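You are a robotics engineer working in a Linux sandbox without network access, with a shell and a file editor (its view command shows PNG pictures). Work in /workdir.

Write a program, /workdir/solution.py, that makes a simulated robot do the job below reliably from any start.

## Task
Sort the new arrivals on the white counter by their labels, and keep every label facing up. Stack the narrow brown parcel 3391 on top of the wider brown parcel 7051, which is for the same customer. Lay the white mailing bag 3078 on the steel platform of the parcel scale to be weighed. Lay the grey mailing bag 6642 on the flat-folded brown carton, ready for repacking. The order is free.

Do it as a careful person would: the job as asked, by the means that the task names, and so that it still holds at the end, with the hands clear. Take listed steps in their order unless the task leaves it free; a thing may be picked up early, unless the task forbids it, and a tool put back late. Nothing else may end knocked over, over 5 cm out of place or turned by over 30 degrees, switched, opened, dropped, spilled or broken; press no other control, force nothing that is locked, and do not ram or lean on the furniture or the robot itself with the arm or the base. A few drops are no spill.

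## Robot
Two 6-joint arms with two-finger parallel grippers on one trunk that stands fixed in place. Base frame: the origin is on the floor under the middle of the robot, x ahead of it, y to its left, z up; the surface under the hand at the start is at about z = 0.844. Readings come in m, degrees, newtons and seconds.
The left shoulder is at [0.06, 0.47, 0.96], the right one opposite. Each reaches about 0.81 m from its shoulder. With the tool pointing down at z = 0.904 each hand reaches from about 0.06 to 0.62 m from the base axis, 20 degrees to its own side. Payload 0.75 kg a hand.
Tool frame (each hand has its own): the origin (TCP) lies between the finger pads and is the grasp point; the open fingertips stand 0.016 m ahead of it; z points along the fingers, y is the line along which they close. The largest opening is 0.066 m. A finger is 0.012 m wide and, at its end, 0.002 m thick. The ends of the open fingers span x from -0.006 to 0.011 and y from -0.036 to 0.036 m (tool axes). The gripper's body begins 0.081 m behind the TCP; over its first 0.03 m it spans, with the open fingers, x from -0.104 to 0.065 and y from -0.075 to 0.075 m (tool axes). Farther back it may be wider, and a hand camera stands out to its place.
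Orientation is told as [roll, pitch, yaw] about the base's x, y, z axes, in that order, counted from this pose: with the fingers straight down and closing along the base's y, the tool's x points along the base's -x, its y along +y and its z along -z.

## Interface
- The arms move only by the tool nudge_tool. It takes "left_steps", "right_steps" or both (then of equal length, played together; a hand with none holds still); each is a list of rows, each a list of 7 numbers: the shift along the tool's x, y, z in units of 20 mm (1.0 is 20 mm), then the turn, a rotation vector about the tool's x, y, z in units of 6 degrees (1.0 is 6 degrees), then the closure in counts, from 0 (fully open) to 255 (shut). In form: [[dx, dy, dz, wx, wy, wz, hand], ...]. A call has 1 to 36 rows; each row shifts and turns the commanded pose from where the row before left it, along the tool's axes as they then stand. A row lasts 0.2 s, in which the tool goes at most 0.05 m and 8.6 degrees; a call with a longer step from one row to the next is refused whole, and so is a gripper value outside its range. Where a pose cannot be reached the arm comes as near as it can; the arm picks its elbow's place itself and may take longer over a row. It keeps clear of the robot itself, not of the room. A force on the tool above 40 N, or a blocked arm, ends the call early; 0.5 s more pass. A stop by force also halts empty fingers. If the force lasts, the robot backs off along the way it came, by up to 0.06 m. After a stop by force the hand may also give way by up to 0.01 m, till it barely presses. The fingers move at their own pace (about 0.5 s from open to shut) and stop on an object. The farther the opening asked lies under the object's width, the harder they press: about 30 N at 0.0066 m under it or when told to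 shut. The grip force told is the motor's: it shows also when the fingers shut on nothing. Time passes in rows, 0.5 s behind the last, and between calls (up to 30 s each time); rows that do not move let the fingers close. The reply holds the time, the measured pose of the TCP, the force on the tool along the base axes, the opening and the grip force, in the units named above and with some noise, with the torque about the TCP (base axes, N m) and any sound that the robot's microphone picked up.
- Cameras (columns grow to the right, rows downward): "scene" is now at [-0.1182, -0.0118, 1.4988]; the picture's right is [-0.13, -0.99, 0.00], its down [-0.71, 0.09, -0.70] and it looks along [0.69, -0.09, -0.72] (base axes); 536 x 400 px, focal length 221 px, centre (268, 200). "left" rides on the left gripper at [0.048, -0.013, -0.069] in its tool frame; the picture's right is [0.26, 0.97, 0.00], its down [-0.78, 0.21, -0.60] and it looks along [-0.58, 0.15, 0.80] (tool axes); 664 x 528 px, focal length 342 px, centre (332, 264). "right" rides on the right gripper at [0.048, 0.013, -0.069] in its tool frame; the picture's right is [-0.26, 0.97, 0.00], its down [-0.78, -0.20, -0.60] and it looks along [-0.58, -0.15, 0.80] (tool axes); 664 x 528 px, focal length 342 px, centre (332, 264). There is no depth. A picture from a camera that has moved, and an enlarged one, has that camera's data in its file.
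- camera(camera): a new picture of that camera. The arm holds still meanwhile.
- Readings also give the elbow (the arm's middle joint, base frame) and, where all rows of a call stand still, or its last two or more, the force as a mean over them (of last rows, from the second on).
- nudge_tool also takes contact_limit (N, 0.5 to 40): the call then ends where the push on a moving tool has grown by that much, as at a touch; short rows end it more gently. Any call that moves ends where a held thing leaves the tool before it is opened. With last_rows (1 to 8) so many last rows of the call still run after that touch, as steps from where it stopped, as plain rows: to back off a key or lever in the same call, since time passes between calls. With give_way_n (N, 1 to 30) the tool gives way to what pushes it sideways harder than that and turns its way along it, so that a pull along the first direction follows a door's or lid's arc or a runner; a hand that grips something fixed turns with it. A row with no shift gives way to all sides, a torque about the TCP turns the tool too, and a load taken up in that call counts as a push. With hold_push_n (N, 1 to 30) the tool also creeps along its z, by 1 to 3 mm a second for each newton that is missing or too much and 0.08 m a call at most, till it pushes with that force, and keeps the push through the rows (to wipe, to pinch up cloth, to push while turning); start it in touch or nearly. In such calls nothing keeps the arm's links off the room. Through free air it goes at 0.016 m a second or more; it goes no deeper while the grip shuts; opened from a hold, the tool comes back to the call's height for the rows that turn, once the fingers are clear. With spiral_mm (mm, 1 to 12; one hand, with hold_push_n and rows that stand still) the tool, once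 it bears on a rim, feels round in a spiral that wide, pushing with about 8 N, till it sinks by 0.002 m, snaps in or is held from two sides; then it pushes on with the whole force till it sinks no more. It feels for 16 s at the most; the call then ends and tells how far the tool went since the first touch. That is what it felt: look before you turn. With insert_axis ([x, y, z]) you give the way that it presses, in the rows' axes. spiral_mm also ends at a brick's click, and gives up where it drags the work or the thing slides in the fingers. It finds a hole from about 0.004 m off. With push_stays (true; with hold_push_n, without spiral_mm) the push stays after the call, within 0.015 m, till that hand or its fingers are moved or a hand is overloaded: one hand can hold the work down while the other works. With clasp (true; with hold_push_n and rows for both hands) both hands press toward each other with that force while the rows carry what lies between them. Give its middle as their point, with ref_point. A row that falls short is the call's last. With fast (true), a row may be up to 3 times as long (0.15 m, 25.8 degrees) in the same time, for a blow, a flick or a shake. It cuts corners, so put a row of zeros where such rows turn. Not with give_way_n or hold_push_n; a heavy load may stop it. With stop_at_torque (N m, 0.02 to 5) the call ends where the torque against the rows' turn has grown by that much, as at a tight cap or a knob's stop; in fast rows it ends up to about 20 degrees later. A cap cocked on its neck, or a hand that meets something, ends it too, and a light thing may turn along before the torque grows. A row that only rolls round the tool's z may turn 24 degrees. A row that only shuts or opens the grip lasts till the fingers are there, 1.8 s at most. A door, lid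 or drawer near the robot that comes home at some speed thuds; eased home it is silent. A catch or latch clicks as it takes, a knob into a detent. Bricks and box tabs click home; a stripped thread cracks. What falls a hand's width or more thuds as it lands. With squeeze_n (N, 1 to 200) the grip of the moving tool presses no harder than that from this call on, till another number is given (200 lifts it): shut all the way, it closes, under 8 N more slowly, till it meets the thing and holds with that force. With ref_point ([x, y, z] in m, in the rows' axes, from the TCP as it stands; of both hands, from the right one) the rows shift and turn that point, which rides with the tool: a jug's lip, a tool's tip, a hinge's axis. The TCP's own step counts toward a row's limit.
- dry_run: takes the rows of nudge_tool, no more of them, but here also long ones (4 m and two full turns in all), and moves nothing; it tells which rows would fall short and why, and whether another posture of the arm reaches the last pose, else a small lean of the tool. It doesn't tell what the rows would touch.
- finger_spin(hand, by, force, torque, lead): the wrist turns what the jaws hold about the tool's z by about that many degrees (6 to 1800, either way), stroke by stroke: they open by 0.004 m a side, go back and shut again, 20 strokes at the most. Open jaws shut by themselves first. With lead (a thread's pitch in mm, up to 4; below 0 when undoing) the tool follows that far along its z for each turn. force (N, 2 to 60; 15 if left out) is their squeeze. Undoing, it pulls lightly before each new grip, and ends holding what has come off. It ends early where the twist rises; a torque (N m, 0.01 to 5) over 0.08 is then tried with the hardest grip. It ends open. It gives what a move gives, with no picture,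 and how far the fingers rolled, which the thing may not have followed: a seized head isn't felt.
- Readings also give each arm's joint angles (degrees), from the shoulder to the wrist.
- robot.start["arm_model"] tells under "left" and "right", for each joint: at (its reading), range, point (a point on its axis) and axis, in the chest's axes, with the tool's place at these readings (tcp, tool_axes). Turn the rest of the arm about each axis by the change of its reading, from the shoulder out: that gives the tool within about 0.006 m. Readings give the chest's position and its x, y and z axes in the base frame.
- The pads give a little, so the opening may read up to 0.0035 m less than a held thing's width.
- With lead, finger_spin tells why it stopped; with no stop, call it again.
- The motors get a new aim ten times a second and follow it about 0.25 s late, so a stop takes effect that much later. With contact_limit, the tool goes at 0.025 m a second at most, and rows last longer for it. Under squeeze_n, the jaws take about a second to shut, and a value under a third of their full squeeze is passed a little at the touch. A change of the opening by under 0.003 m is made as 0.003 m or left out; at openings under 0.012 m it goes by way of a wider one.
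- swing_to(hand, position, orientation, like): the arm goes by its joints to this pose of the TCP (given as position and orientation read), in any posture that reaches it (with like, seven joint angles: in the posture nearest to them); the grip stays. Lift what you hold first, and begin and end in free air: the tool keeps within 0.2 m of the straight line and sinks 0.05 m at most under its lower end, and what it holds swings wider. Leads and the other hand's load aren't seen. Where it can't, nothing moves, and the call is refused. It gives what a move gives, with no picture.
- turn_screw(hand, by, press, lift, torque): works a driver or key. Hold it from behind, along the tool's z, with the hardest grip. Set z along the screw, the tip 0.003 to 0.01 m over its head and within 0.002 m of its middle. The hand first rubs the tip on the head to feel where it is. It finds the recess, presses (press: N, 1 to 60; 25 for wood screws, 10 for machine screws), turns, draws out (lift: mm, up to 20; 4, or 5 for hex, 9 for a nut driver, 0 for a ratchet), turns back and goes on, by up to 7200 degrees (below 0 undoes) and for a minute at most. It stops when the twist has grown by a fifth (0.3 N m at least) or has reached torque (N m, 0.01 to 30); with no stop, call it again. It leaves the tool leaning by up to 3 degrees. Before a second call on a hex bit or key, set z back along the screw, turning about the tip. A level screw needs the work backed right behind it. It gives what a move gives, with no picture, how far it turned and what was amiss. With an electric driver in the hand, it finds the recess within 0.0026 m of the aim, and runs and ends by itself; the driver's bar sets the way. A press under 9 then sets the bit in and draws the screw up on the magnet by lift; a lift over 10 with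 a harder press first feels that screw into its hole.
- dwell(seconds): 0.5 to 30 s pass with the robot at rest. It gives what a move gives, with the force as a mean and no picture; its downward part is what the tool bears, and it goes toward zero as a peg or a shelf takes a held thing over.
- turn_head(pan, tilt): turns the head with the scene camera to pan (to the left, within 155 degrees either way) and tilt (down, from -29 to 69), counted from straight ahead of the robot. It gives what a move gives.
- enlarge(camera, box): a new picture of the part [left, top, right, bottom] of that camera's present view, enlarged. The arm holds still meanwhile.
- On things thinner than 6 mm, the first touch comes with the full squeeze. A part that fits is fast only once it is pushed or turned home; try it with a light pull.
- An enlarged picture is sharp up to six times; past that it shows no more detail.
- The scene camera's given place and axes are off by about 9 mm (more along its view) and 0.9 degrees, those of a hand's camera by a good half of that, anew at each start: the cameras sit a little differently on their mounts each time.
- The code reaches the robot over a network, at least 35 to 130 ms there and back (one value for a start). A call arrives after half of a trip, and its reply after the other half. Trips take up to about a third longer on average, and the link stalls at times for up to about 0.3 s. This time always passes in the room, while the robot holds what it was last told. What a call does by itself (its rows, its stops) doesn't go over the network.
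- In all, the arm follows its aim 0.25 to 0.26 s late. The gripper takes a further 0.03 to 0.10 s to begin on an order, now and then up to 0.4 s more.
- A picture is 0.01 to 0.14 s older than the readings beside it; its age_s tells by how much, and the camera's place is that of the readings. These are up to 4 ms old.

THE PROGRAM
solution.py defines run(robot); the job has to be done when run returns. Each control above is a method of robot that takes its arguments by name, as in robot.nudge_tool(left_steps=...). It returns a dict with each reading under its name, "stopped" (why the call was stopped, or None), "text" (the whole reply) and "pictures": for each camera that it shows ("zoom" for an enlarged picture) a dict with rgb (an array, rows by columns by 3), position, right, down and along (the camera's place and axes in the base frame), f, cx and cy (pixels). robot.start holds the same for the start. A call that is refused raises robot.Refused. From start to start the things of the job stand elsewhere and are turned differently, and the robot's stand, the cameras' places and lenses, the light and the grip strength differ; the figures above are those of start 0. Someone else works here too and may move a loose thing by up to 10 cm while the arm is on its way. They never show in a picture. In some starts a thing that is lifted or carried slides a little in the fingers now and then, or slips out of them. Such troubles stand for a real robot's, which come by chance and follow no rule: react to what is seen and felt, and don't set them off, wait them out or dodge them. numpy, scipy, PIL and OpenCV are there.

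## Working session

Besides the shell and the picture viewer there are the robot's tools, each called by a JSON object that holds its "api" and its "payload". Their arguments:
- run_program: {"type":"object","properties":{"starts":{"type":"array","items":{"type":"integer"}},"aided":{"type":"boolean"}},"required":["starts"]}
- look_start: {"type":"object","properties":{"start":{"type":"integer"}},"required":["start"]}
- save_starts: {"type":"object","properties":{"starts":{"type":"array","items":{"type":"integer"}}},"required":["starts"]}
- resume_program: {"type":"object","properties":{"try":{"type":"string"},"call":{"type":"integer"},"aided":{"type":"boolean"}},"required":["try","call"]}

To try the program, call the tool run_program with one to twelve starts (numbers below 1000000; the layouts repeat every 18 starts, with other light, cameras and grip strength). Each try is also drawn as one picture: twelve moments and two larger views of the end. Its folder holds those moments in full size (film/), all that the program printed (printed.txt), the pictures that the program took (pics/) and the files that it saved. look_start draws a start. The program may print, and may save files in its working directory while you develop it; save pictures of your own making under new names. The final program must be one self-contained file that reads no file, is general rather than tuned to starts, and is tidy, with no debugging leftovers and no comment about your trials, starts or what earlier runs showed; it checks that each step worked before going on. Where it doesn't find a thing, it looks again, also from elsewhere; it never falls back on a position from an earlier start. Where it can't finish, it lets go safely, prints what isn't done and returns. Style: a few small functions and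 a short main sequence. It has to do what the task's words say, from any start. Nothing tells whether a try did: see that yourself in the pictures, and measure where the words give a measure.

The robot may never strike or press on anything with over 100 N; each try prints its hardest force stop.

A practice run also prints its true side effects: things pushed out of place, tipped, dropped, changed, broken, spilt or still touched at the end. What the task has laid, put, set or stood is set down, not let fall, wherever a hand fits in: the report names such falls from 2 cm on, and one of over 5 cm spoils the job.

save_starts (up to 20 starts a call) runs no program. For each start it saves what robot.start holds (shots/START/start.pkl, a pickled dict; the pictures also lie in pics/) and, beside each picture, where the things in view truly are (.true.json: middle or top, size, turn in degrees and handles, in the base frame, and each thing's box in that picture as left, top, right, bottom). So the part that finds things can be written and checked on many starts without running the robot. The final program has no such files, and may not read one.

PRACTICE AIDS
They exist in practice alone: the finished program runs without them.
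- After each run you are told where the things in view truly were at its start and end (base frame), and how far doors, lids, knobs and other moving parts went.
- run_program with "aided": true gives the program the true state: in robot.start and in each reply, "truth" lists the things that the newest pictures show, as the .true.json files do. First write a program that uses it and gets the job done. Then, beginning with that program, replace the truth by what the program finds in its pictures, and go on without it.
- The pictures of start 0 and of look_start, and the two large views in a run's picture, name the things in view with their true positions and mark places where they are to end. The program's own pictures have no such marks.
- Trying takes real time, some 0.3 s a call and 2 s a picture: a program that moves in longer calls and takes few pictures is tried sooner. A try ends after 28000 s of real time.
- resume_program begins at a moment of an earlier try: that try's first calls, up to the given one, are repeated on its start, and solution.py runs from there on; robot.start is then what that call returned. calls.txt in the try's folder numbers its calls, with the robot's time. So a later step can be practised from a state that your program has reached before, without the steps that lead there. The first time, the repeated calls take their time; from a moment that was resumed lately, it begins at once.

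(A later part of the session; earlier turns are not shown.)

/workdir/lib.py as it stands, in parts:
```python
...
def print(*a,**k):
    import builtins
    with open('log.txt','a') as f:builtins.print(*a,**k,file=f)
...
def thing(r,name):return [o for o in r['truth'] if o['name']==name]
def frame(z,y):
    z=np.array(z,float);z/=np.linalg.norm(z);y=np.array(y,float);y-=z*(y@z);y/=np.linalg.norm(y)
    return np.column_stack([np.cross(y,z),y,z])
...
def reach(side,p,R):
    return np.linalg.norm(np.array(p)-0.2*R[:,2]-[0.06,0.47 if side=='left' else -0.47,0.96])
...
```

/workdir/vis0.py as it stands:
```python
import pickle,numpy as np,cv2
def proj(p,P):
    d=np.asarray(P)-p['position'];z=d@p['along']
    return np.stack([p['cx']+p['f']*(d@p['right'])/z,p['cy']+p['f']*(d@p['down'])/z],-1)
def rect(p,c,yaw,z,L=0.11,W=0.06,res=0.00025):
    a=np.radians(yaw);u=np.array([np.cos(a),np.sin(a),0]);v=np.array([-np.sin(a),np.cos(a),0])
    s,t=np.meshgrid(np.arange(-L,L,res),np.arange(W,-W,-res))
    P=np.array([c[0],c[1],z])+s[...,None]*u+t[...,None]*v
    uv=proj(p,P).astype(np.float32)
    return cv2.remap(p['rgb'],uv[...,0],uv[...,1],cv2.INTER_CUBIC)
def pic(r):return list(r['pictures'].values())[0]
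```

```bash
cd /workdir && cat > dev.py <<'E'
"""Sort the parcels and mailing bags on the counter, keeping their labels up."""
from collections import namedtuple

import cv2
import numpy as np
from scipy.optimize import differential_evolution
from scipy.spatial.transform import Rotation
def log(*a):  #D
    with open('log.txt', 'a') as f: print(*[np.round(x, 4).tolist() if isinstance(x, (np.ndarray, float)) else x for x in a], file=f)  #D

UP = np.array([0.0, 0.0, 1.0])
COUNTER = 0.844
PLATFORM = COUNTER + 0.044

# Length, width and height; the label's size, place on the top and turn.
Box = namedtuple("Box", "size label")
NARROW = Box((0.164, 0.0595, 0.074), ((0.0877, 0.0506), (0.0146, 0.0004), -2.9))
WIDE = Box((0.199, 0.139, 0.094), ((0.13, 0.075), (-0.004, 0.021), -1.5))
CARTON = Box((0.36, 0.26, 0.006), None)

# The middle of a thing's top, and the heading of its long side in degrees.
Place = namedtuple("Place", "point yaw")

SHOULDERS = {"left": np.array([0.06, 0.47, 0.96]), "right": np.array([0.06, -0.47, 0.96])}
FINGERS_DOWN = np.diag([-1.0, 1.0, -1.0])
UPPER_ARM, FOREARM, HAND, REACH = 0.306, 0.3, 0.2, 0.594
# Outline of an open fingertip in tool axes, beginning at its inner corner.
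FINGERTIP = np.array([[0.006, 0.034, 0.016], [-0.004, 0.034, 0.016], [0.0, 0.046, 0.0], [0.0108, 0.0395, -0.0027]])
# The narrow parcel is gripped this far under its top and this far short of its middle.
GRIP_DEPTH, GRIP_SHORT = 0.018, 0.022


class Setback(Exception):
    """A step did not work; the job has to be looked at afresh."""


# ---------------------------------------------------------------- geometry

def turned(roll, pitch, yaw):
    return Rotation.from_euler("xyz", np.stack([roll, pitch, yaw], axis=-1), degrees=True).as_matrix()


def direction(heading):
    return turned(0, 0, heading)[:, 0]


def bearing(vector):
    return np.degrees(np.arctan2(vector[1], vector[0]))


def wrapped(angle, period=360):
    return (angle + period / 2) % period - period / 2


def apart(a, b):
    return np.hypot(*(a - b)[:2])


def wrist(side, point, axes):
    """The wrist's place, counted from the shoulder."""
    return point - HAND * axes[:, 2] - SHOULDERS[side]


def reachable(side, point, axes):
    """The point, drawn level toward the shoulder as far as the arm's length demands."""
    arm = wrist(side, point, axes)
    excess = np.hypot(*arm[:2]) - np.sqrt(REACH ** 2 - arm[2] ** 2)
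    return point - max(excess, 0.0) * direction(bearing(arm))


def awkwardness(side, point, axes):
    """A cost for poses that are out of reach, or have the wrist nearly straight or fully bent."""
    arm = wrist(side, point, axes)
    span = min(np.linalg.norm(arm), REACH)
    droop = np.arccos((FOREARM ** 2 + span ** 2 - UPPER_ARM ** 2) / (2 * FOREARM * span))
    slope = np.arctan2(arm[2], np.hypot(*arm[:2])) - droop
    bend = np.degrees(np.arccos((direction(bearing(arm)) * np.cos(slope) + UP * np.sin(slope)) @ axes[:, 2]))
    return 100 * (np.linalg.norm(arm) - span) + max(25 - bend, bend - 100, 0) / 12


# ---------------------------------------------------------------- seeing

def disc(width):
    return cv2.getStructuringElement(cv2.MORPH_ELLIPSE, (width, width))


class View:
    """A picture with its geometry; shift corrects the camera's given place."""

    def __init__(self, picture, shift=0.0):
        self.eye = np.array(picture["position"]) + shift
        self.axes = np.array([picture["right"], picture["down"], picture["along"]])
        self.f, self.centre = picture["f"], np.array([picture["cx"], picture["cy"]])
        self.rgb = cv2.GaussianBlur(picture["rgb"].astype(np.float32), (0, 0), 0.8) + 15
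        self.grey = self.rgb.mean(axis=2)
        # Warmth is 0 on white and grey, over 0.2 on card, and unknown on black things such as the arms.
        self.warmth = np.log(self.rgb[..., 0] / self.rgb[..., 2])
        self.warmth -= np.percentile(self.warmth[self.grey >= np.percentile(self.grey, 60)], 35)
        black = (self.grey < 0.38 * np.percentile(self.grey, 90)) & (self.warmth < 0.2)
        black = cv2.morphologyEx(np.uint8(black), cv2.MORPH_OPEN, disc(13))
        self.warmth[cv2.dilate(black, disc(5)) > 0] = np.nan

    def pixel(self, points):
        local = (points - self.eye) @ self.axes.T
        return self.centre + self.f * local[..., :2] / np.maximum(local[..., 2:], 1e-3)

    def ray(self, pixel):
        return np.append((pixel - self.centre) / self.f, 1.0) @ self.axes

    def at_height(self, point, z):
        """What lies at height z on the line of sight through a point."""
        return self.eye + (point - self.eye) * (z - self.eye[2]) / (point[2] - self.eye[2])

    def read(self, layer, points):
        """The layer's values where a table of points shows; NaN out of view."""
        where = self.pixel(points).astype(np.float32)
        return cv2.remap(np.float32(layer), where, None, cv2.INTER_LINEAR, borderValue=np.nan)


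def outline(size, middle=(0.0, 0.0), turn=0.0):
    """Points round a level rectangle, and the outward direction at each."""
    points, outward = [], []
    for axis, count in ((0, 4), (1, 8)):
        for sign in (-1, 1):
            for along in (np.arange(count) + 0.5) / count - 0.5:
                points.append(np.roll([sign / 2, along], axis) * size[:2])
                outward.append(np.roll([sign, 0.0], axis))
    level = turned(0, 0, turn)[:, :2].T
    return np.array(points) @ level + [*middle, 0.0], np.array(outward) @ level


def likeness(view, box, poses, gaps):
    """How well a box shows at each pose (middle of the top, roll, pitch, yaw), 1 at the most.

    It is browner inside its silhouette than outside, and browner round its label than on it.
    """
    axes = turned(*poses[:, 3:].T).transpose(0, 2, 1)
    points, outward = (part @ axes for part in outline(box.size))
    points += poses[:, None, :3]
    side_shows = ((view.eye - points) * outward).sum(axis=2, keepdims=True) > 0
    points -= side_shows * box.size[2] * axes[:, None, 2]
    if box.label:
        rim, away = (part @ axes for part in outline(*box.label))
        points, outward = np.hstack([points, rim + poses[:, None, :3]]), np.hstack([outward, -away])
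    steps = [view.read(view.warmth, points - gap * outward) - view.read(view.warmth, points + gap * outward)
             for gap in gaps]
    return np.tanh(np.nan_to_num(steps) / 0.2).mean(axis=(0, 2))


def fit(view, box, guess, spread, grain, batches=8):
    """The pose within guess +- spread at which a box shows best, and its likeness there."""
    guess, spread = np.array(guess, float), np.array(spread, float)

    def misfit(offsets, gaps=(grain, 3 * grain, 8 * grain)):
        return -likeness(view, box, guess + spread * offsets.T, gaps)

    trials = np.random.default_rng(0).uniform(-1, 1, (batches, 2000, 6))
    rough = np.concatenate([misfit(batch.T, [8 * grain]) for batch in trials])
    best = differential_evolution(misfit, [(-1, 1)] * 6, init=np.vstack(trials)[np.argsort(rough)[:60]], seed=0,
                                  strategy="randtobest1bin", recombination=0.9, maxiter=120, tol=0.001,
                                  vectorized=True, updating="deferred", polish=False)
    return guess + spread * best.x, -best.fun


def find_box(view, box, least, base=COUNTER, near=None):
    """The place of a box that stands on the given height, anywhere in reach or near a point; else None."""
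    top = base + box.size[2]
    middle, spread = ((0.54, 0.0), (0.34, 0.55)) if near is None else (near[:2], (0.13, 0.13))
    pose, score = fit(view, box, [*middle, top, 0, 0, 0], [*spread, 0.006, 0, 0, 200], 0.0015, 40)
    log('find_box', box.size[0], base, pose, score)  #D
    return Place(view.at_height(pose[:3], top), pose[5]) if score > least else None


def spots(view, mask, z):
    """The middles, at height z, of the patches in a mask."""
    _, _, stats, middles = cv2.connectedComponentsWithStats(cv2.morphologyEx(np.uint8(mask), cv2.MORPH_CLOSE, disc(7)))
    return [view.at_height(view.eye + view.ray(m), z) for m in middles[1:][stats[1:, cv2.CC_STAT_AREA] > 120]]


def find_platform(view):
    """The scale's platform, which lies behind its red switch and its blue tare key; else None."""
    red = view.rgb[..., 0] > 1.75 * view.rgb[..., 1]
    blue = np.log(view.rgb[..., 2] / view.rgb[..., 0]) - np.log(np.median(view.rgb[..., 2] / view.rgb[..., 0])) > 0.4
    for switch in spots(view, red, PLATFORM - 0.01):
        for key in spots(view, blue, PLATFORM - 0.01):
            if abs(apart(switch, key) - 0.165) < 0.015:
                yaw = bearing(switch - key)
                log('keys', switch, key)  #D
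                return Place((switch + key) / 2 + 0.145 * direction(yaw - 90) + 0.01 * UP, yaw)
    return None


def find_bags(view):
    """The places of the labels that face up on the white and on the grey bag."""
    x, y = np.mgrid[0.15:0.9:0.002, -0.7:0.7:0.002]
    plan = np.dstack([x, y, np.full_like(x, COUNTER + 0.025)])
    textured = cv2.cornerMinEigenVal(np.log(view.grey), 7) > 0.018 ** 2
    ink = view.grey < 0.78 * cv2.morphologyEx(view.grey, cv2.MORPH_CLOSE, disc(9))
    printed = np.uint8(view.read(textured & (cv2.dilate(np.uint8(ink), disc(11)) > 0), plan) > 0.5)
    printed = cv2.morphologyEx(cv2.morphologyEx(printed, cv2.MORPH_CLOSE, disc(13)), cv2.MORPH_OPEN, disc(15))
    grey, warmth = view.read(view.grey, plan), view.read(view.warmth, plan)
    _, patches, stats, _ = cv2.connectedComponentsWithStats(printed)
    bags = {}
    for index in 1 + np.argsort(-stats[1:, cv2.CC_STAT_AREA]):
        label = patches == index
        ring = cv2.dilate(np.uint8(label), disc(27)) > cv2.dilate(np.uint8(label), disc(11))
        film = ring & (warmth < 0.17)
        if label.sum() > 300: log('  patch', plan[label].mean(0), label.sum(), film.sum() / ring.sum(), float(np.median(grey[film]) / np.nanpercentile(grey[label], 85)) if film.any() else 0)  #D
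        if label.sum() < 700 or film.sum() < 0.7 * ring.sum():
            continue
        middle, (length, width), yaw = cv2.minAreaRect(np.float32(plan[label][:, :2]))
        colour = "white" if np.median(grey[film]) > 0.8 * np.nanpercentile(grey[label], 85) else "grey"
        bags.setdefault(colour, Place(np.append(middle, plan[0, 0, 2]), yaw + 90 * (width > length)))
    return bags


def stitch(tiles, f=900.0, size=(1600, 780)):
    """Join enlarged parts of one camera's view into one sharp picture."""
    cx, cy = size[0] / 2, size[1] / 2
    rgb = np.zeros((size[1], size[0], 3), np.uint8)
    for tile in tiles:
        k = f / tile["f"]
        warp = np.array([[k, 0, cx - k * tile["cx"]], [0, k, cy - k * tile["cy"]]])
        cv2.warpAffine(tile["rgb"], warp, size, dst=rgb, borderMode=cv2.BORDER_TRANSPARENT)
    return dict(tiles[0], rgb=rgb, f=f, cx=cx, cy=cy)


def fingertip_error(view, brightest, point, axes):
    """How far a hand's camera sees the open fingertips from where they are, in the base frame."""
    grey = np.float32(np.clip(brightest, 70, 140))
    rays = []
    for sign in (-1, 1):
        corners = view.pixel(point + (FINGERTIP * [1, sign, 1]) @ axes.T)
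        wedge = np.full((41, 41), 255, np.uint8)
        cv2.fillConvexPoly(wedge, cv2.convexHull(np.int32(16 * (corners - corners[0] + 20))), 0, cv2.LINE_AA, 4)
        left, top = np.int32(corners[0]) - 90
        match = cv2.matchTemplate(grey[top:top + 180, left:left + 180], np.float32(wedge), cv2.TM_CCOEFF)
        rays.append(view.ray(np.add(cv2.minMaxLoc(match)[3], (left + 20, top + 20))))
    depths = np.linalg.lstsq(np.column_stack([-rays[0], rays[1]]), 2 * FINGERTIP[0, 1] * axes[:, 1], rcond=None)[0]
    return view.eye + depths @ rays / 2 - point - axes @ (FINGERTIP[0] * [1, 0, 1])


class Head:
    """The scene camera."""

    def __init__(self, robot):
        self.robot, self.shift, self.plain = robot, np.zeros(3), None

    def turn(self, pan, tilt):
        self.robot.turn_head(pan=pan, tilt=tilt)
        self.plain = View(self.robot.camera(camera="scene")["pictures"]["scene"])

    def tile(self, pixel):
        half = self.plain.f * np.array([0.28, 0.209])
        pixel = np.clip(pixel, half, 2 * self.plain.centre - half)
        box = [int(edge) for edge in (*(pixel - half), *(pixel + half))]
        return self.robot.enlarge(camera="scene", box=box)["pictures"]["zoom"]

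    def glance(self, point):
        log('glance', self.shift)  #D
        return View(self.tile(self.plain.pixel(point - self.shift)), self.shift)

    def panorama(self):
        """A sharp view of the counter, with the camera's distance corrected by the carton's known size."""
        picture = stitch([self.tile(self.plain.centre + self.plain.f * np.array([u, v]))
                          for v in (-0.2, 0.2) for u in (-0.53, 0, 0.53)])
        top = COUNTER + CARTON.size[2]
        pose, score = fit(View(picture, self.shift), CARTON, [0.5, 0, top, 0, 0, 0], [0.3, 0.55, 0.04, 0, 0, 100],
                          0.0015, 30)
        if score > 0.6:
            self.shift = self.shift + self.plain.axes[2] * (top - pose[2]) / self.plain.axes[2, 2]
        log('panorama', pose, score, self.shift)  #D
        return View(picture, self.shift)


def find_things(view):
    wide = find_box(view, WIDE, 0.3)
    narrow = find_box(view, NARROW, 0.5)
    if wide and not narrow:
        narrow = find_box(view, NARROW, 0.4, wide.point[2], wide.point)
    return {"narrow": narrow, "wide": wide, "carton": find_box(view, CARTON, 0.5),
            "platform": find_platform(view), "white": None, "grey": None, **find_bags(view)}


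def survey(head):
    """Where the things are; what does not show is looked for with the head turned."""
    things = {}
    for pan, tilt in ((0, 47), (20, 44), (-20, 44)):
        head.turn(pan, tilt)
        things = {name: things.get(name) or place for name, place in find_things(head.panorama()).items()}
        if all(things.values()):
            break
    for k, v in things.items(): log('THING', k, *(v or [None]))  #D
    return things


# ---------------------------------------------------------------- moving

class Arm:
    """One arm: aim and aim_axes are its commanded pose, point and axes the measured one."""

    def __init__(self, robot, side):
        self.robot, self.side, self.closure = robot, side, 0
        self.note(robot.start)
        self.aim, self.aim_axes = self.point, self.axes
        self.brightest = robot.start["pictures"][side]["rgb"].mean(axis=2)

    def note(self, reply):
        self.point = np.array(reply[f"{self.side}_position"])
        self.axes = turned(*reply[f"{self.side}_orientation"]) @ FINGERS_DOWN
        self.gap = reply[f"{self.side}_finger_gap"]

    def play(self, rows, **options):
        for first in range(0, len(rows), 36):
            steps = [[*map(float, row), self.closure] for row in rows[first:first + 36]]
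            reply = self.robot.nudge_tool(**{f"{self.side}_steps": steps}, **options)
            self.note(reply)
            log(' ', self.side[0], reply['time_s'], 'aim', self.aim, 'err', np.round((self.point - self.aim) * 1000, 1), np.round(Rotation.from_matrix(self.axes @ self.aim_axes.T).as_rotvec(degrees=True), 1), 'F', reply[self.side + '_force'], 'gap', self.gap, reply[self.side + '_gripper_force'], 'q', [round(q) for q in reply[self.side + '_joint angles']], reply['stopped'] or '', [(k, v) for k, v in reply.items() if 'reach' in k or 'sound' in k or 'micro' in k or 'hear' in k] or '')  #D
            if reply["stopped"] or any("out of reach" in key for key in reply):
                self.aim, self.aim_axes = self.point, self.axes
            if reply["stopped"]:
                raise Setback(reply["stopped"])

    def move(self, point, axes=None, step=0.028):
        """Command a straight move, bent where it would leave the arm's reach."""
        turn = Rotation.from_matrix(self.aim_axes.T @ (self.aim_axes if axes is None else axes)).as_rotvec()
        count = 1 + int(max(np.linalg.norm(point - self.aim) / step, np.degrees(np.linalg.norm(turn)) / 5.5))
        rows = []
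        for goal in np.linspace(self.aim, point, count + 1)[1:]:
            ahead = self.aim_axes @ Rotation.from_rotvec(turn / count).as_matrix()
            goal = reachable(self.side, goal, ahead)
            rows.append([*((goal - self.aim) @ self.aim_axes / 0.02), *(np.degrees(turn) / count / 6)])
            self.aim, self.aim_axes = goal, ahead
        self.play(rows)

    def trim(self, point, axes, tolerance, tries=4):
        """Take out what sag and friction leave between the measured pose and the wanted one."""
        for _ in range(tries):
            error = reachable(self.side, point, axes) - self.point
            if np.linalg.norm(error) < tolerance:
                break
            self.move(self.aim + 0.8 * error, axes, 0.015)

    def go(self, point, axes=None, tolerance=0.006):
        self.move(point, axes)
        self.trim(point, self.aim_axes, tolerance)

    def grip(self, closure, squeeze=200):
        self.closure = closure
        self.play([np.zeros(6)] * 3, squeeze_n=squeeze)

    def touch_down(self, lowest, press):
        """Sink in small steps till the last `press` metres of them have hardly moved the hand."""
        heights, span = [self.point[2]], round(press / 0.004)
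        while self.aim[2] > lowest:
            self.move(self.aim - 0.004 * UP)
            heights.append(self.point[2])
            if len(heights) > span and heights[-1 - span] - heights[-1] < 0.35 * press:
                return True
        return False

    def park(self):
        self.move(np.array([0.27, SHOULDERS[self.side][1], 1.12]), FINGERS_DOWN)

    def look(self):
        """The view of the hand's camera, placed by where the open fingertips show in it."""
        picture = self.robot.camera(camera=self.side)["pictures"][self.side]
        self.brightest = np.maximum(self.brightest, picture["rgb"].mean(axis=2))
        error = fingertip_error(View(picture), self.brightest, self.point, self.axes)
        log('look', self.axes.T @ error * 1000)  #D
        return View(picture, -error)


# ---------------------------------------------------------------- the parcel

def leaning(heading, lean):
    """Tool axes with the fingers closing across a heading and leaning toward it."""
    return turned(0, -lean, heading) @ FINGERS_DOWN


def grip_point(top, heading):
    return top - GRIP_DEPTH * UP - GRIP_SHORT * direction(heading)


def stacking_pose(side, lean, wide):
    """Cost and heading of the best way to hold the narrow parcel over the wide one."""
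    ways = []
    for heading in bearing(wide.point - SHOULDERS[side]) + np.arange(-60, 61, 4):
        over = grip_point(wide.point + (NARROW.size[2] + 0.03) * UP, heading)
        askew = abs(wrapped(heading - wide.yaw, 180))
        ways.append((awkwardness(side, over, leaning(heading, lean)) + askew / 120, heading))
    return min(ways)


def plan_stacking(narrow, wide):
    """The arm, heading and lean that suit both the picking and the stacking."""
    plans = []
    for side, shoulder in SHOULDERS.items():
        for lean in range(20, 51, 5):
            stacking = stacking_pose(side, lean, wide)[0]
            for heading in (narrow.yaw, narrow.yaw + 180):
                twist = abs(wrapped(heading - bearing(narrow.point - shoulder)))
                picking = awkwardness(side, grip_point(narrow.point, heading) + 0.05 * UP, leaning(heading, lean))
                plans.append((stacking + 2 * picking + abs(lean - 30) / 40 + (twist / 100) ** 4, side, heading, lean))
    log('plan', min(plans))  #D
    return min(plans)[1:]


def line_up(arm, narrow, heading, lean):
    """Steer the open fingers by the hand's camera till they stand astride the parcel, just over it."""
    pose = np.array([*narrow.point, 0, 0, narrow.yaw])
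    facing = wrapped(heading - narrow.yaw)
    axes = leaning(heading, lean)
    high = grip_point(narrow.point, heading) + 0.1 * UP
    arm.move(reachable(arm.side, high - 0.03 * direction(heading) + 0.06 * UP, axes), axes)
    arm.go(high - 0.03 * direction(heading))
    spread, grain = [0.04, 0.04, 0.02, 7, 7, 10], 0.0006
    for attempt in range(9):
        pose, score = fit(arm.look(), NARROW, pose, spread, grain)
        point = grip_point(pose[:3], pose[5] + facing)
        error = (point - arm.point) @ turned(0, 0, pose[5] + facing)
        log('servo', pose, score, 'error', error * 1000)  #D
        if score < 0.3:
            raise Setback("the narrow parcel is not under the hand")
        if attempt > 1 and abs(error[1]) < 0.001 and abs(error[0]) < 0.006:
            return point, pose
        if attempt < 2:
            axes = turned(*np.clip(pose[3:5], -5, 5), pose[5]) @ leaning(facing, lean)
            arm.move(point + (GRIP_DEPTH + (0.04 if attempt == 0 else 0.028)) * UP, axes, 0.015)
        arm.trim(point + (GRIP_DEPTH + (0.04 if attempt == 0 else 0.028)) * UP, axes, 0.0015)
        spread, grain = [0.015, 0.015, 0.012, 5, 5, 5], 0.0004
    raise Setback("the fingers would not line up with the narrow parcel")


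def pick_parcel(arm, point):
    start = arm.point
    arm.move(arm.aim + (point[2] - arm.point[2]) * UP / 2, step=0.008)
    arm.move(arm.aim + (point[2] - start[2]) * UP / 2, step=0.008)
    if arm.point[2] > point[2] + 0.016:
        raise Setback("a finger landed on the narrow parcel")
    arm.trim(np.array([*arm.point[:2], point[2]]), arm.aim_axes, 0.003, 2)
    arm.grip(255, 20)
    if not 0.05 < arm.gap < 0.064:
        raise Setback("the fingers did not shut on the narrow parcel")


def stack_parcel(arms, head, things):
    narrow, wide = things["narrow"], things["wide"]
    side, heading, lean = plan_stacking(narrow, wide)
    arm = arms[side]
    point, pose = line_up(arm, narrow, heading, lean)
    pick_parcel(arm, point)
    seen_off = (pose[:3] - narrow.point) * [1, 1, 0]
    head.shift = head.shift + seen_off
    wide = Place(wide.point + seen_off, wide.yaw)
    heading = pose[5] + wrapped(heading - narrow.yaw)
    # The hold: where the TCP is and how the tool stands, told from the middle of the parcel's top.
    offset = (arm.point - pose[:3]) @ turned(0, 0, heading)
    hold = turned(0, 0, -heading) @ arm.aim_axes
    rise = wide.point[2] + NARROW.size[2] - narrow.point[2]
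    height = arm.point[2] + rise
    arm.move(arm.aim + 0.04 * UP, step=0.01)
    arm.go(np.array([*arm.point[:2], height + 0.035]))
    for _ in range(3):
        yaw = turned(0, 0, stacking_pose(side, lean, wide)[1])
        goal = np.array([*(wide.point + yaw @ offset)[:2], height])
        arm.move(goal + 0.03 * UP + (arm.aim[2] - arm.point[2]) * UP, yaw @ hold, 0.02)
        arm.trim(goal + 0.03 * UP, yaw @ hold, 0.005)
        seen = find_box(head.glance(wide.point), WIDE, 0.2, near=wide.point)
        if not seen or apart(seen.point, wide.point) < 0.015:
            break
        wide = seen
    arm.move(goal + 0.014 * UP, step=0.008)
    arm.touch_down(height - 0.04, 0.008)
    arm.grip(0)
    arm.move(arm.aim + 0.07 * UP - 0.02 * yaw[:, 0], step=0.012)


# ---------------------------------------------------------------- the bags

def pinching_axes(side, point, yaw):
    """Tool axes that close across a bag's long side, leaning along it no more than the reach demands."""
    outward = bearing(point - SHOULDERS[side])
    heading = outward + wrapped(yaw - outward, 180)
    return min((leaning(heading, lean) for lean in range(0, 50, 2)),
               key=lambda axes: max(np.linalg.norm(wrist(side, point, axes)), REACH - 0.014))


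def lay_bag(arms, head, colour, bag, target, refind):
    side = "left" if bag.point[1] + target.point[1] > 0 else "right"
    arm = arms[side]
    for _ in range(3):
        axes = pinching_axes(side, bag.point + 0.02 * UP, bag.yaw)
        arm.move(bag.point + 0.11 * UP, axes)
        arm.go(bag.point + 0.04 * UP)
        seen = find_bags(head.glance(bag.point)).get(colour)
        log('bag seen', *(seen or [None]))  #D
        if not seen or apart(seen.point, bag.point) < 0.025:
            break
        bag = seen
        arm.move(arm.aim + 0.07 * UP)
    arm.move(bag.point, step=0.01)
    arm.touch_down(COUNTER - 0.012, 0.012)
    arm.grip(255)
    high = max(bag.point[2], target.point[2]) + 0.1
    arm.move(np.array([*arm.aim[:2], high + 0.01]), step=0.02)
    for _ in range(3):
        twist = np.clip(wrapped(target.yaw - bag.yaw, 180), -30, 30)
        arm.move(np.array([*target.point[:2], high]), turned(0, 0, twist) @ axes, 0.025)
        seen = refind(head.glance(target.point))
        log('target seen', *(seen or [None]))  #D
        if not seen or apart(seen.point, target.point) < 0.015:
            break
        target = seen
    arm.move(target.point + 0.035 * UP, step=0.012)
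    arm.touch_down(target.point[2] - 0.01, 0.008)
    arm.grip(0)
    arm.move(arm.aim + 0.13 * UP)


# ---------------------------------------------------------------- the job

def lies_on(thing, support, tolerance):
    return bool(thing and support) and apart(thing.point, support.point) < tolerance


def run(robot):
    arms = {side: Arm(robot, side) for side in SHOULDERS}
    head = Head(robot)
    for arm in arms.values():
        arm.park()
    things = survey(head)
    for job in (lambda: stack_parcel(arms, head, things),
                lambda: lay_bag(arms, head, "white", things["white"], things["platform"], find_platform),
                lambda: lay_bag(arms, head, "grey", things["grey"], things["carton"],
                                lambda view: find_box(view, CARTON, 0.3, near=things["carton"].point))):
        try:
            job()
        except Setback as why:
            print(why)
            for arm in arms.values():
                arm.grip(0)
                arm.move(arm.aim + 0.1 * UP)
        for arm in arms.values():
            arm.park()
        things = survey(head)
E
cat > t6.py <<'E'
import pickle,sys,glob,json
import dev
from dev import *
from vis0 import pic
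dev.log=lambda *a:None
for k in range(9):
    D=pickle.load(open(f'runs/008_start{k}/data.pkl','rb'))
    class R:
        i=0
        def turn_head(s,**k):pass
        def camera(s,**k):return D['scene']
        def enlarge(s,**k):s.i+=1;return D['tile%d'%((s.i-1)%6)]
    h=Head(R());th=survey(h);T=D['scene']['truth']
    n,w=sorted([o for o in T if o['name']=='parcel'],key=lambda o:o['size'][0]);c=[o for o in T if 'carton' in o['name']][0]
    g,wh=sorted([o for o in T if o['name']=='mailing bag'],key=lambda o:o['centre'][1]);p=[o for o in T if 'platform' in o['name']][0]
    tr=dict(narrow=n['centre'],wide=w['centre'],carton=c['centre'],platform=p['top'],white=wh['centre'],grey=g['centre'])
    print(k,*[f"{a} {np.round((th[a].point-tr[a])[:2]*1000)} {th[a].yaw:.0f}" if th[a] else a+' NONE' for a in tr])
for k in range(18):
    T=json.load(open(glob.glob(f'shots/{k}/pics/*scene*.true.json')[0]))
    T=T['things'] if isinstance(T,dict) else T
    n,w=sorted([o for o in T if o['name']=='parcel'],key=lambda o:o['size'][0])
    N=Place(np.array([*n['centre'][:2],0.918]),n['yaw']+90);W=Place(np.array([*w['centre'][:2],0.938]),w['yaw']+90)
    side,hd,lean=plan_stacking(N,W);c,hp=stacking_pose(side,lean,W)
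    over=grip_point(W.point+0.104*UP,hp)
    print(k,side,round(wrapped(hd)),lean,'twist',round(wrapped(hd-bearing(N.point-SHOULDERS[side]))),'pick',round(awkwardness(side,grip_point(N.point,hd)+0.05*UP,leaning(hd,lean)),2),'place',round(hp),round(wrapped(hp-W.yaw,180)),round(np.linalg.norm(wrist(side,over,leaning(hp,lean))),3))
E
python3 t6.py
```

```text
0 narrow [-16.  -8.] -96 wide [-14. -12.] -39 carton [-25. -12.] 89 platform [-12.  -3.] 88 white [-18. -14.] 90 grey [-21. -11.] 91
1 narrow [-1.  1.] 44 wide [1. 3.] 22 carton [-1.  1.] 103 platform [-2.  2.] 89 white [-6. -2.] 90 grey [-0.  2.] 93
2 narrow [-14. -15.] -112 wide [-14. -17.] -106 carton [-15. -19.] -84 platform [-15. -13.] 90 white [-23. -17.] 86 grey [-17. -14.] 93
3 narrow [-3. -5.] 45 wide [ 1. -2.] -179 carton [-1. -7.] -66 platform [-6.  1.] 90 white [-7. -3.] 86 grey [-2. -2.] 93
4 narrow [17. 17.] -135 wide [23. 16.] -82 carton [15. 15.] 90 platform [12. 20.] 89 white [17. 19.] 90 grey [24. 18.] 91
5 narrow [-5. -3.] 163 wide [-2. -9.] -182 carton [-15.  -7.] -87 platform [-2.  0.] 88 white [-2. -9.] 90 grey [-13. -10.] 90
6 narrow [1. 3.] -32 wide [ 29. -12.] 137 carton [ 21. -13.] -90 platform [23. -9.] 89 white [ 24. -13.] 85 grey [ 23. -12.] 90
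7 narrow [  8. -12.] -5 wide [  6. -10.] 93 carton [ 19. -12.] 87 platform [  7. -18.] 91 white [ -3. -21.] 90 grey [16. -8.] 93
8 narrow [ -8. -14.] 135 wide [-11. -14.] 143 carton [ -8. -16.] 90 platform [-11. -12.] 90 white [-16. -17.] 90 grey [ -5. -11.] 90
0 left -95 45 twist -35 pick 0.0 place -38 0 0.589
1 left 44 50 twist 86 pick 0.0 place -34 -56 0.601
2 right 67 30 twist 12 pick 0.0 place 75 1 0.564
3 left -136 40 twist -81 pick 0.0 place -5 -5 0.59
4 right 45 30 twist -2 pick 0.0 place 56 -42 0.593
5 left -16 35 twist 35 pick 0.0 place -13 -11 0.592
6 left -32 40 twist 14 pick 0.04 place -43 0 0.593
7 left -6 45 twist 44 pick 0.0 place -46 43 0.594
8 right 134 40 twist 80 pick 0.0 place 25 63 0.594
9 left -58 45 twist -4 pick 0.57 place -36 -41 0.602
10 right 28 50 twist -34 pick 0.0 place 36 12 0.593
11 left -90 35 twist -31 pick 0.0 place -14 -29 0.592
12 left -73 40 twist -15 pick 0.0 place -34 1 0.584
13 right 31 40 twist -34 pick 0.0 place 28 32 0.593
14 right 15 40 twist -47 pick 0.0 place 29 21 0.594
15 left -123 50 twist -73 pick 0.0 place -36 -20 0.595
16 left -41 35 twist 19 pick 0.0 place -67 33 0.591
17 left -114 50 twist -60 pick 0.0 place -51 29 0.593
```

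```bash
cd /workdir && python3 - <<'E'
s=open('dev.py').read()
a=s.index('def find_box');b=s.index('def spots')
s=s[:a]+'''def search(view, box, top, slack, near=None):
    """The best level pose of a box with its top near a height, anywhere in reach or near a point."""
    middle, spread = ((0.54, 0.0), (0.34, 0.55)) if near is None else (near[:2], (0.13, 0.13))
    rough, _ = fit(view, box, [*middle, top, 0, 0, 0], [*spread, 0, 0, 0, 200], 0.002, 30)
    both_ways = [fit(view, box, rough + [0, 0, 0, 0, 0, flip], [0.06, 0.05, slack, 0, 0, 10], 0.0015, 4)
                 for flip in (0, 180)]
    return max(both_ways, key=lambda found: found[1])


def find_box(view, box, least, base=COUNTER, near=None):
    """The place of a box that stands on the given height, or None."""
    top = base + box.size[2]
    pose, score = search(view, box, top, 0.006, near)
    log('find_box', box.size[0], base, pose, score)  #D
    return Place(view.at_height(pose[:3], top), pose[5]) if score > least else None


'''+s[b:]
s=s.replace('''fit(View(picture, self.shift), CARTON, [0.5, 0, top, 0, 0, 0], [0.3, 0.55, 0.04, 0, 0, 100],
                          0.0015, 30)''','search(View(picture, self.shift), CARTON, top, 0.04)')
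open('dev.py','w').write(s)
E
time python3 t6.py | head -9; cp dev.py solution.py
```

```text
0 narrow [-16.  -8.] -96 wide [-14. -12.] -39 carton [-25. -13.] 89 platform [-12.  -3.] 88 white [-18. -14.] 90 grey [-21. -11.] 91
1 narrow [-1.  1.] 44 wide [2. 3.] 23 carton [-1.  0.] -77 platform [-2.  3.] 89 white [-6. -2.] 90 grey [-0.  2.] 93
2 narrow [-14. -15.] -113 wide [-14. -17.] -106 carton [-15. -19.] -84 platform [-15. -13.] 90 white [-23. -17.] 86 grey [-17. -14.] 93
3 narrow [-3. -5.] 45 wide [ 0. -2.] 181 carton [-1. -6.] -66 platform [-6.  1.] 90 white [-6. -4.] 90 grey [-2. -2.] 93
4 narrow [17. 17.] -136 wide [23. 16.] -82 carton [15. 15.] 90 platform [12. 20.] 89 white [17. 19.] 90 grey [24. 17.] 90
5 narrow [-5. -3.] 163 wide [-2. -8.] 178 carton [-15.  -7.] 93 platform [-2.  0.] 88 white [-2. -9.] 90 grey [-13. -10.] 90
6 narrow [ 25. -11.] 148 wide [ 29. -12.] 137 carton [ 20. -13.] 90 platform [23. -9.] 89 white [ 24. -13.] 85 grey [ 23. -12.] 90
7 narrow [  8. -12.] -5 wide [  7. -10.] 93 carton [ 19. -12.] 87 platform [  7. -18.] 91 white [ -3. -20.] 90 grey [16. -8.] 93
8 narrow [ -8. -14.] 135 wide [-11. -13.] 143 carton [ -8. -16.] 90 platform [-11. -12.] 90 white [-17. -17.] 90 grey [ -3. -11.] 93
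real	0m22.656s
user	0m22.358s
sys	0m0.446s
```

{"api": "run_program", "payload": {"starts": [0,2,3,4,5,7]}}

```text
start 0: the program ran to its end; ended at 172 s after 166 calls; force stops 0; side effects: none; picture: runs/010_start0/film.png
truly, at the start (base frame, m): parcel middle [0.368, -0.059, 0.881], turned 175.0 degrees; parcel middle [0.557, -0.042, 0.891], turned -128.0 degrees; mailing bag middle [0.624, 0.198, 0.854]; scale platform top [0.399, 0.23, 0.888], turned -90.0 degrees; mailing bag middle [0.641, -0.33, 0.857]; flat-folded carton middle [0.38, -0.37, 0.847], turned -90.0 degrees; scale tare key middle [0.254, 0.15, 0.877], slid to -0.0 (shut 0.0, open 0.002); parcel scale middle [0.37, 0.23, 0.866], turned -90.0 degrees; scale power switch middle [0.255, 0.315, 0.879], turned to 12.0 degrees (shut -12.0, open 12.0)
truly, at the end (base frame, m): parcel middle [0.556, -0.046, 0.976], turned 111.0 degrees; parcel middle [0.557, -0.042, 0.891], turned -128.0 degrees; mailing bag middle [0.517, 0.245, 0.9]; scale platform top [0.399, 0.23, 0.888], turned -90.0 degrees; mailing bag middle [0.365, -0.364, 0.875]; flat-folded carton middle [0.38, -0.37, 0.847], turned -90.0 degrees; scale power switch middle [0.255, 0.315, 0.879], turned to 12.0 degrees (shut -12.0, open 12.0); parcel scale middle [0.37, 0.23, 0.866], turned -90.0 degrees; scale tare key middle [0.254, 0.15, 0.877], slid to -0.0 (shut 0.0, open 0.002)
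truly, parts that move: scale tare key slides from 0 (shut) to 2 (open) mm: -0 at the start, -0 to -0 on the way, -0 at the end; scale power switch turns from -12 (shut) to 12 (open) degrees: 12 at the start, 12 to 12 on the way, 12 at the end

start 2: the program ran to its end; ended at 135 s after 115 calls; force stops 0; side effects: none; picture: runs/010_start2/film.png
truly, at the start (base frame, m): parcel middle [0.309, -0.114, 0.881], turned 157.0 degrees; parcel middle [0.531, -0.09, 0.891], turned 164.0 degrees; mailing bag middle [0.624, 0.148, 0.854]; scale platform top [0.399, 0.18, 0.888], turned -90.0 degrees; mailing bag middle [0.638, -0.382, 0.855]; flat-folded carton middle [0.413, -0.419, 0.847], turned -85.0 degrees; scale tare key middle [0.254, 0.1, 0.877], slid to -0.0 (shut 0.0, open 0.002); parcel scale middle [0.37, 0.18, 0.866], turned -90.0 degrees; scale power switch middle [0.255, 0.265, 0.879], turned to 12.0 degrees (shut -12.0, open 12.0)
truly, at the end (base frame, m): parcel middle [0.313, -0.123, 0.881], turned 155.0 degrees; parcel middle [0.531, -0.09, 0.891], turned 164.0 degrees; mailing bag middle [0.638, 0.149, 0.854]; scale platform top [0.399, 0.18, 0.888], turned -90.0 degrees; mailing bag middle [0.397, -0.435, 0.888]; flat-folded carton middle [0.413, -0.419, 0.847], turned -85.0 degrees; scale power switch middle [0.255, 0.265, 0.879], turned to 12.0 degrees (shut -12.0, open 12.0); parcel scale middle [0.37, 0.18, 0.866], turned -90.0 degrees; scale tare key middle [0.254, 0.1, 0.877], slid to -0.0 (shut 0.0, open 0.002)
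truly, parts that move: scale tare key slides from 0 (shut) to 2 (open) mm: -0 at the start, -0 to -0 on the way, -0 at the end; scale power switch turns from -12 (shut) to 12 (open) degrees: 12 at the start, 12 to 12 on the way, 12 at the end
a finger landed on the narrow parcel

start 3: the program ran to its end; ended at 149 s after 128 calls; force stops 0; side effects: none; picture: runs/010_start3/film.png
truly, at the start (base frame, m): parcel middle [0.308, 0.119, 0.881], turned -46.0 degrees; parcel middle [0.656, 0.138, 0.891], turned 90.0 degrees; mailing bag middle [0.624, 0.349, 0.854]; scale platform top [0.399, 0.38, 0.888], turned -90.0 degrees; mailing bag middle [0.639, -0.183, 0.854]; flat-folded carton middle [0.421, -0.277, 0.847], turned 114.0 degrees; scale tare key middle [0.254, 0.3, 0.877], slid to -0.0 (shut 0.0, open 0.002); parcel scale middle [0.37, 0.38, 0.866], turned -90.0 degrees; scale power switch middle [0.255, 0.465, 0.879], turned to 12.0 degrees (shut -12.0, open 12.0)
truly, at the end (base frame, m): parcel middle [0.309, 0.116, 0.881], turned -46.0 degrees; parcel middle [0.656, 0.138, 0.891], turned 90.0 degrees; mailing bag middle [0.402, 0.418, 0.918]; scale platform top [0.399, 0.38, 0.888], turned -90.0 degrees; mailing bag middle [0.436, -0.265, 0.883]; flat-folded carton middle [0.42, -0.277, 0.847], turned 114.0 degrees; scale power switch middle [0.255, 0.465, 0.879], turned to 12.0 degrees (shut -12.0, open 12.0); parcel scale middle [0.37, 0.38, 0.866], turned -90.0 degrees; scale tare key middle [0.254, 0.3, 0.877], slid to -0.0 (shut 0.0, open 0.002)
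truly, parts that move: scale tare key slides from 0 (shut) to 2 (open) mm: -0 at the start, -0 to -0 on the way, -0 at the end; scale power switch turns from -12 (shut) to 12 (open) degrees: 12 at the start, 12 to 12 on the way, 12 at the end
a finger landed on the narrow parcel

start 4: the program ran to its end; ended at 143 s after 121 calls; force stops 0; side effects: none; picture: runs/010_start4/film.png
truly, at the start (base frame, m): parcel middle [0.396, -0.112, 0.881], turned 135.0 degrees; parcel middle [0.592, -0.085, 0.891], turned -172.0 degrees; mailing bag middle [0.624, 0.149, 0.854]; scale platform top [0.399, 0.18, 0.888], turned -90.0 degrees; mailing bag middle [0.641, -0.38, 0.857]; flat-folded carton middle [0.38, -0.42, 0.847], turned -90.0 degrees; scale tare key middle [0.254, 0.1, 0.877], slid to -0.0 (shut 0.0, open 0.002); parcel scale middle [0.37, 0.18, 0.866], turned -90.0 degrees; scale power switch middle [0.255, 0.265, 0.879], turned to 12.0 degrees (shut -12.0, open 12.0)
truly, at the end (base frame, m): parcel middle [0.598, -0.086, 0.976], turned 154.0 degrees; parcel middle [0.592, -0.085, 0.891], turned -172.0 degrees; mailing bag middle [0.411, 0.159, 0.915]; scale platform top [0.399, 0.18, 0.888], turned -90.0 degrees; mailing bag middle [0.368, -0.418, 0.878]; flat-folded carton middle [0.38, -0.42, 0.847], turned -90.0 degrees; scale power switch middle [0.255, 0.265, 0.879], turned to 12.0 degrees (shut -12.0, open 12.0); parcel scale middle [0.37, 0.18, 0.866], turned -90.0 degrees; scale tare key middle [0.254, 0.1, 0.877], slid to -0.0 (shut 0.0, open 0.002)
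truly, parts that move: scale tare key slides from 0 (shut) to 2 (open) mm: -0 at the start, -0 to -0 on the way, -0 at the end; scale power switch turns from -12 (shut) to 12 (open) degrees: 12 at the start, 12 to 12 on the way, 12 at the end

start 5: the program ran to its end; ended at 152 s after 134 calls; force stops 0; side effects: none; picture: runs/010_start5/film.png
truly, at the start (base frame, m): parcel middle [0.369, 0.084, 0.881], turned 74.0 degrees; parcel middle [0.651, 0.141, 0.891], turned 88.0 degrees; mailing bag middle [0.674, 0.349, 0.854]; scale platform top [0.449, 0.38, 0.888], turned -90.0 degrees; mailing bag middle [0.688, -0.182, 0.855]; flat-folded carton middle [0.46, -0.226, 0.847], turned -86.0 degrees; scale tare key middle [0.304, 0.3, 0.877], slid to -0.0 (shut 0.0, open 0.002); parcel scale middle [0.42, 0.38, 0.866], turned -90.0 degrees; scale power switch middle [0.305, 0.465, 0.879], turned to 12.0 degrees (shut -12.0, open 12.0)
truly, at the end (base frame, m): parcel middle [0.658, 0.139, 0.976], turned 60.0 degrees; parcel middle [0.651, 0.141, 0.891], turned 88.0 degrees; mailing bag middle [0.52, 0.355, 0.932]; scale platform top [0.449, 0.38, 0.888], turned -90.0 degrees; mailing bag middle [0.56, -0.221, 0.873]; flat-folded carton middle [0.45, -0.225, 0.847], turned -86.0 degrees; scale power switch middle [0.305, 0.465, 0.879], turned to 12.0 degrees (shut -12.0, open 12.0); scale tare key middle [0.304, 0.3, 0.877], slid to -0.0 (shut 0.0, open 0.002); parcel scale middle [0.42, 0.38, 0.866], turned -90.0 degrees
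truly, parts that move: scale tare key slides from 0 (shut) to 2 (open) mm: -0 at the start, -0 to -0 on the way, -0 at the end; scale power switch turns from -12 (shut) to 12 (open) degrees: 12 at the start, 12 to 12 on the way, 12 at the end

start 7: the program ran to its end; ended at 141 s after 136 calls; force stops 0; side effects: none; picture: runs/010_start7/film.png
truly, at the start (base frame, m): parcel middle [0.403, 0.067, 0.881], turned -96.0 degrees; parcel middle [0.655, 0.071, 0.891], turned 1.0 degrees; mailing bag middle [0.624, 0.299, 0.854]; scale platform top [0.399, 0.33, 0.888], turned -90.0 degrees; mailing bag middle [0.638, -0.232, 0.855]; flat-folded carton middle [0.392, -0.323, 0.847], turned -94.0 degrees; scale tare key middle [0.254, 0.25, 0.877], slid to -0.0 (shut 0.0, open 0.002); parcel scale middle [0.37, 0.33, 0.866], turned -90.0 degrees; scale power switch middle [0.255, 0.415, 0.879], turned to 12.0 degrees (shut -12.0, open 12.0)
truly, at the end (base frame, m): parcel middle [0.403, 0.067, 0.881], turned -96.0 degrees; parcel middle [0.655, 0.071, 0.891], turned 1.0 degrees; mailing bag middle [0.624, 0.299, 0.853]; scale platform top [0.399, 0.33, 0.888], turned -90.0 degrees; mailing bag middle [0.421, -0.322, 0.882]; flat-folded carton middle [0.378, -0.328, 0.847], turned -94.0 degrees; scale power switch middle [0.255, 0.415, 0.879], turned to 12.0 degrees (shut -12.0, open 12.0); parcel scale middle [0.37, 0.33, 0.866], turned -90.0 degrees; scale tare key middle [0.254, 0.25, 0.877], slid to -0.0 (shut 0.0, open 0.002)
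truly, parts that move: scale tare key slides from 0 (shut) to 2 (open) mm: -0 at the start, -0 to -0 on the way, -0 at the end; scale power switch turns from -12 (shut) to 12 (open) degrees: 12 at the start, 12 to 12 on the way, 12 at the end
a finger landed on the narrow parcel
```

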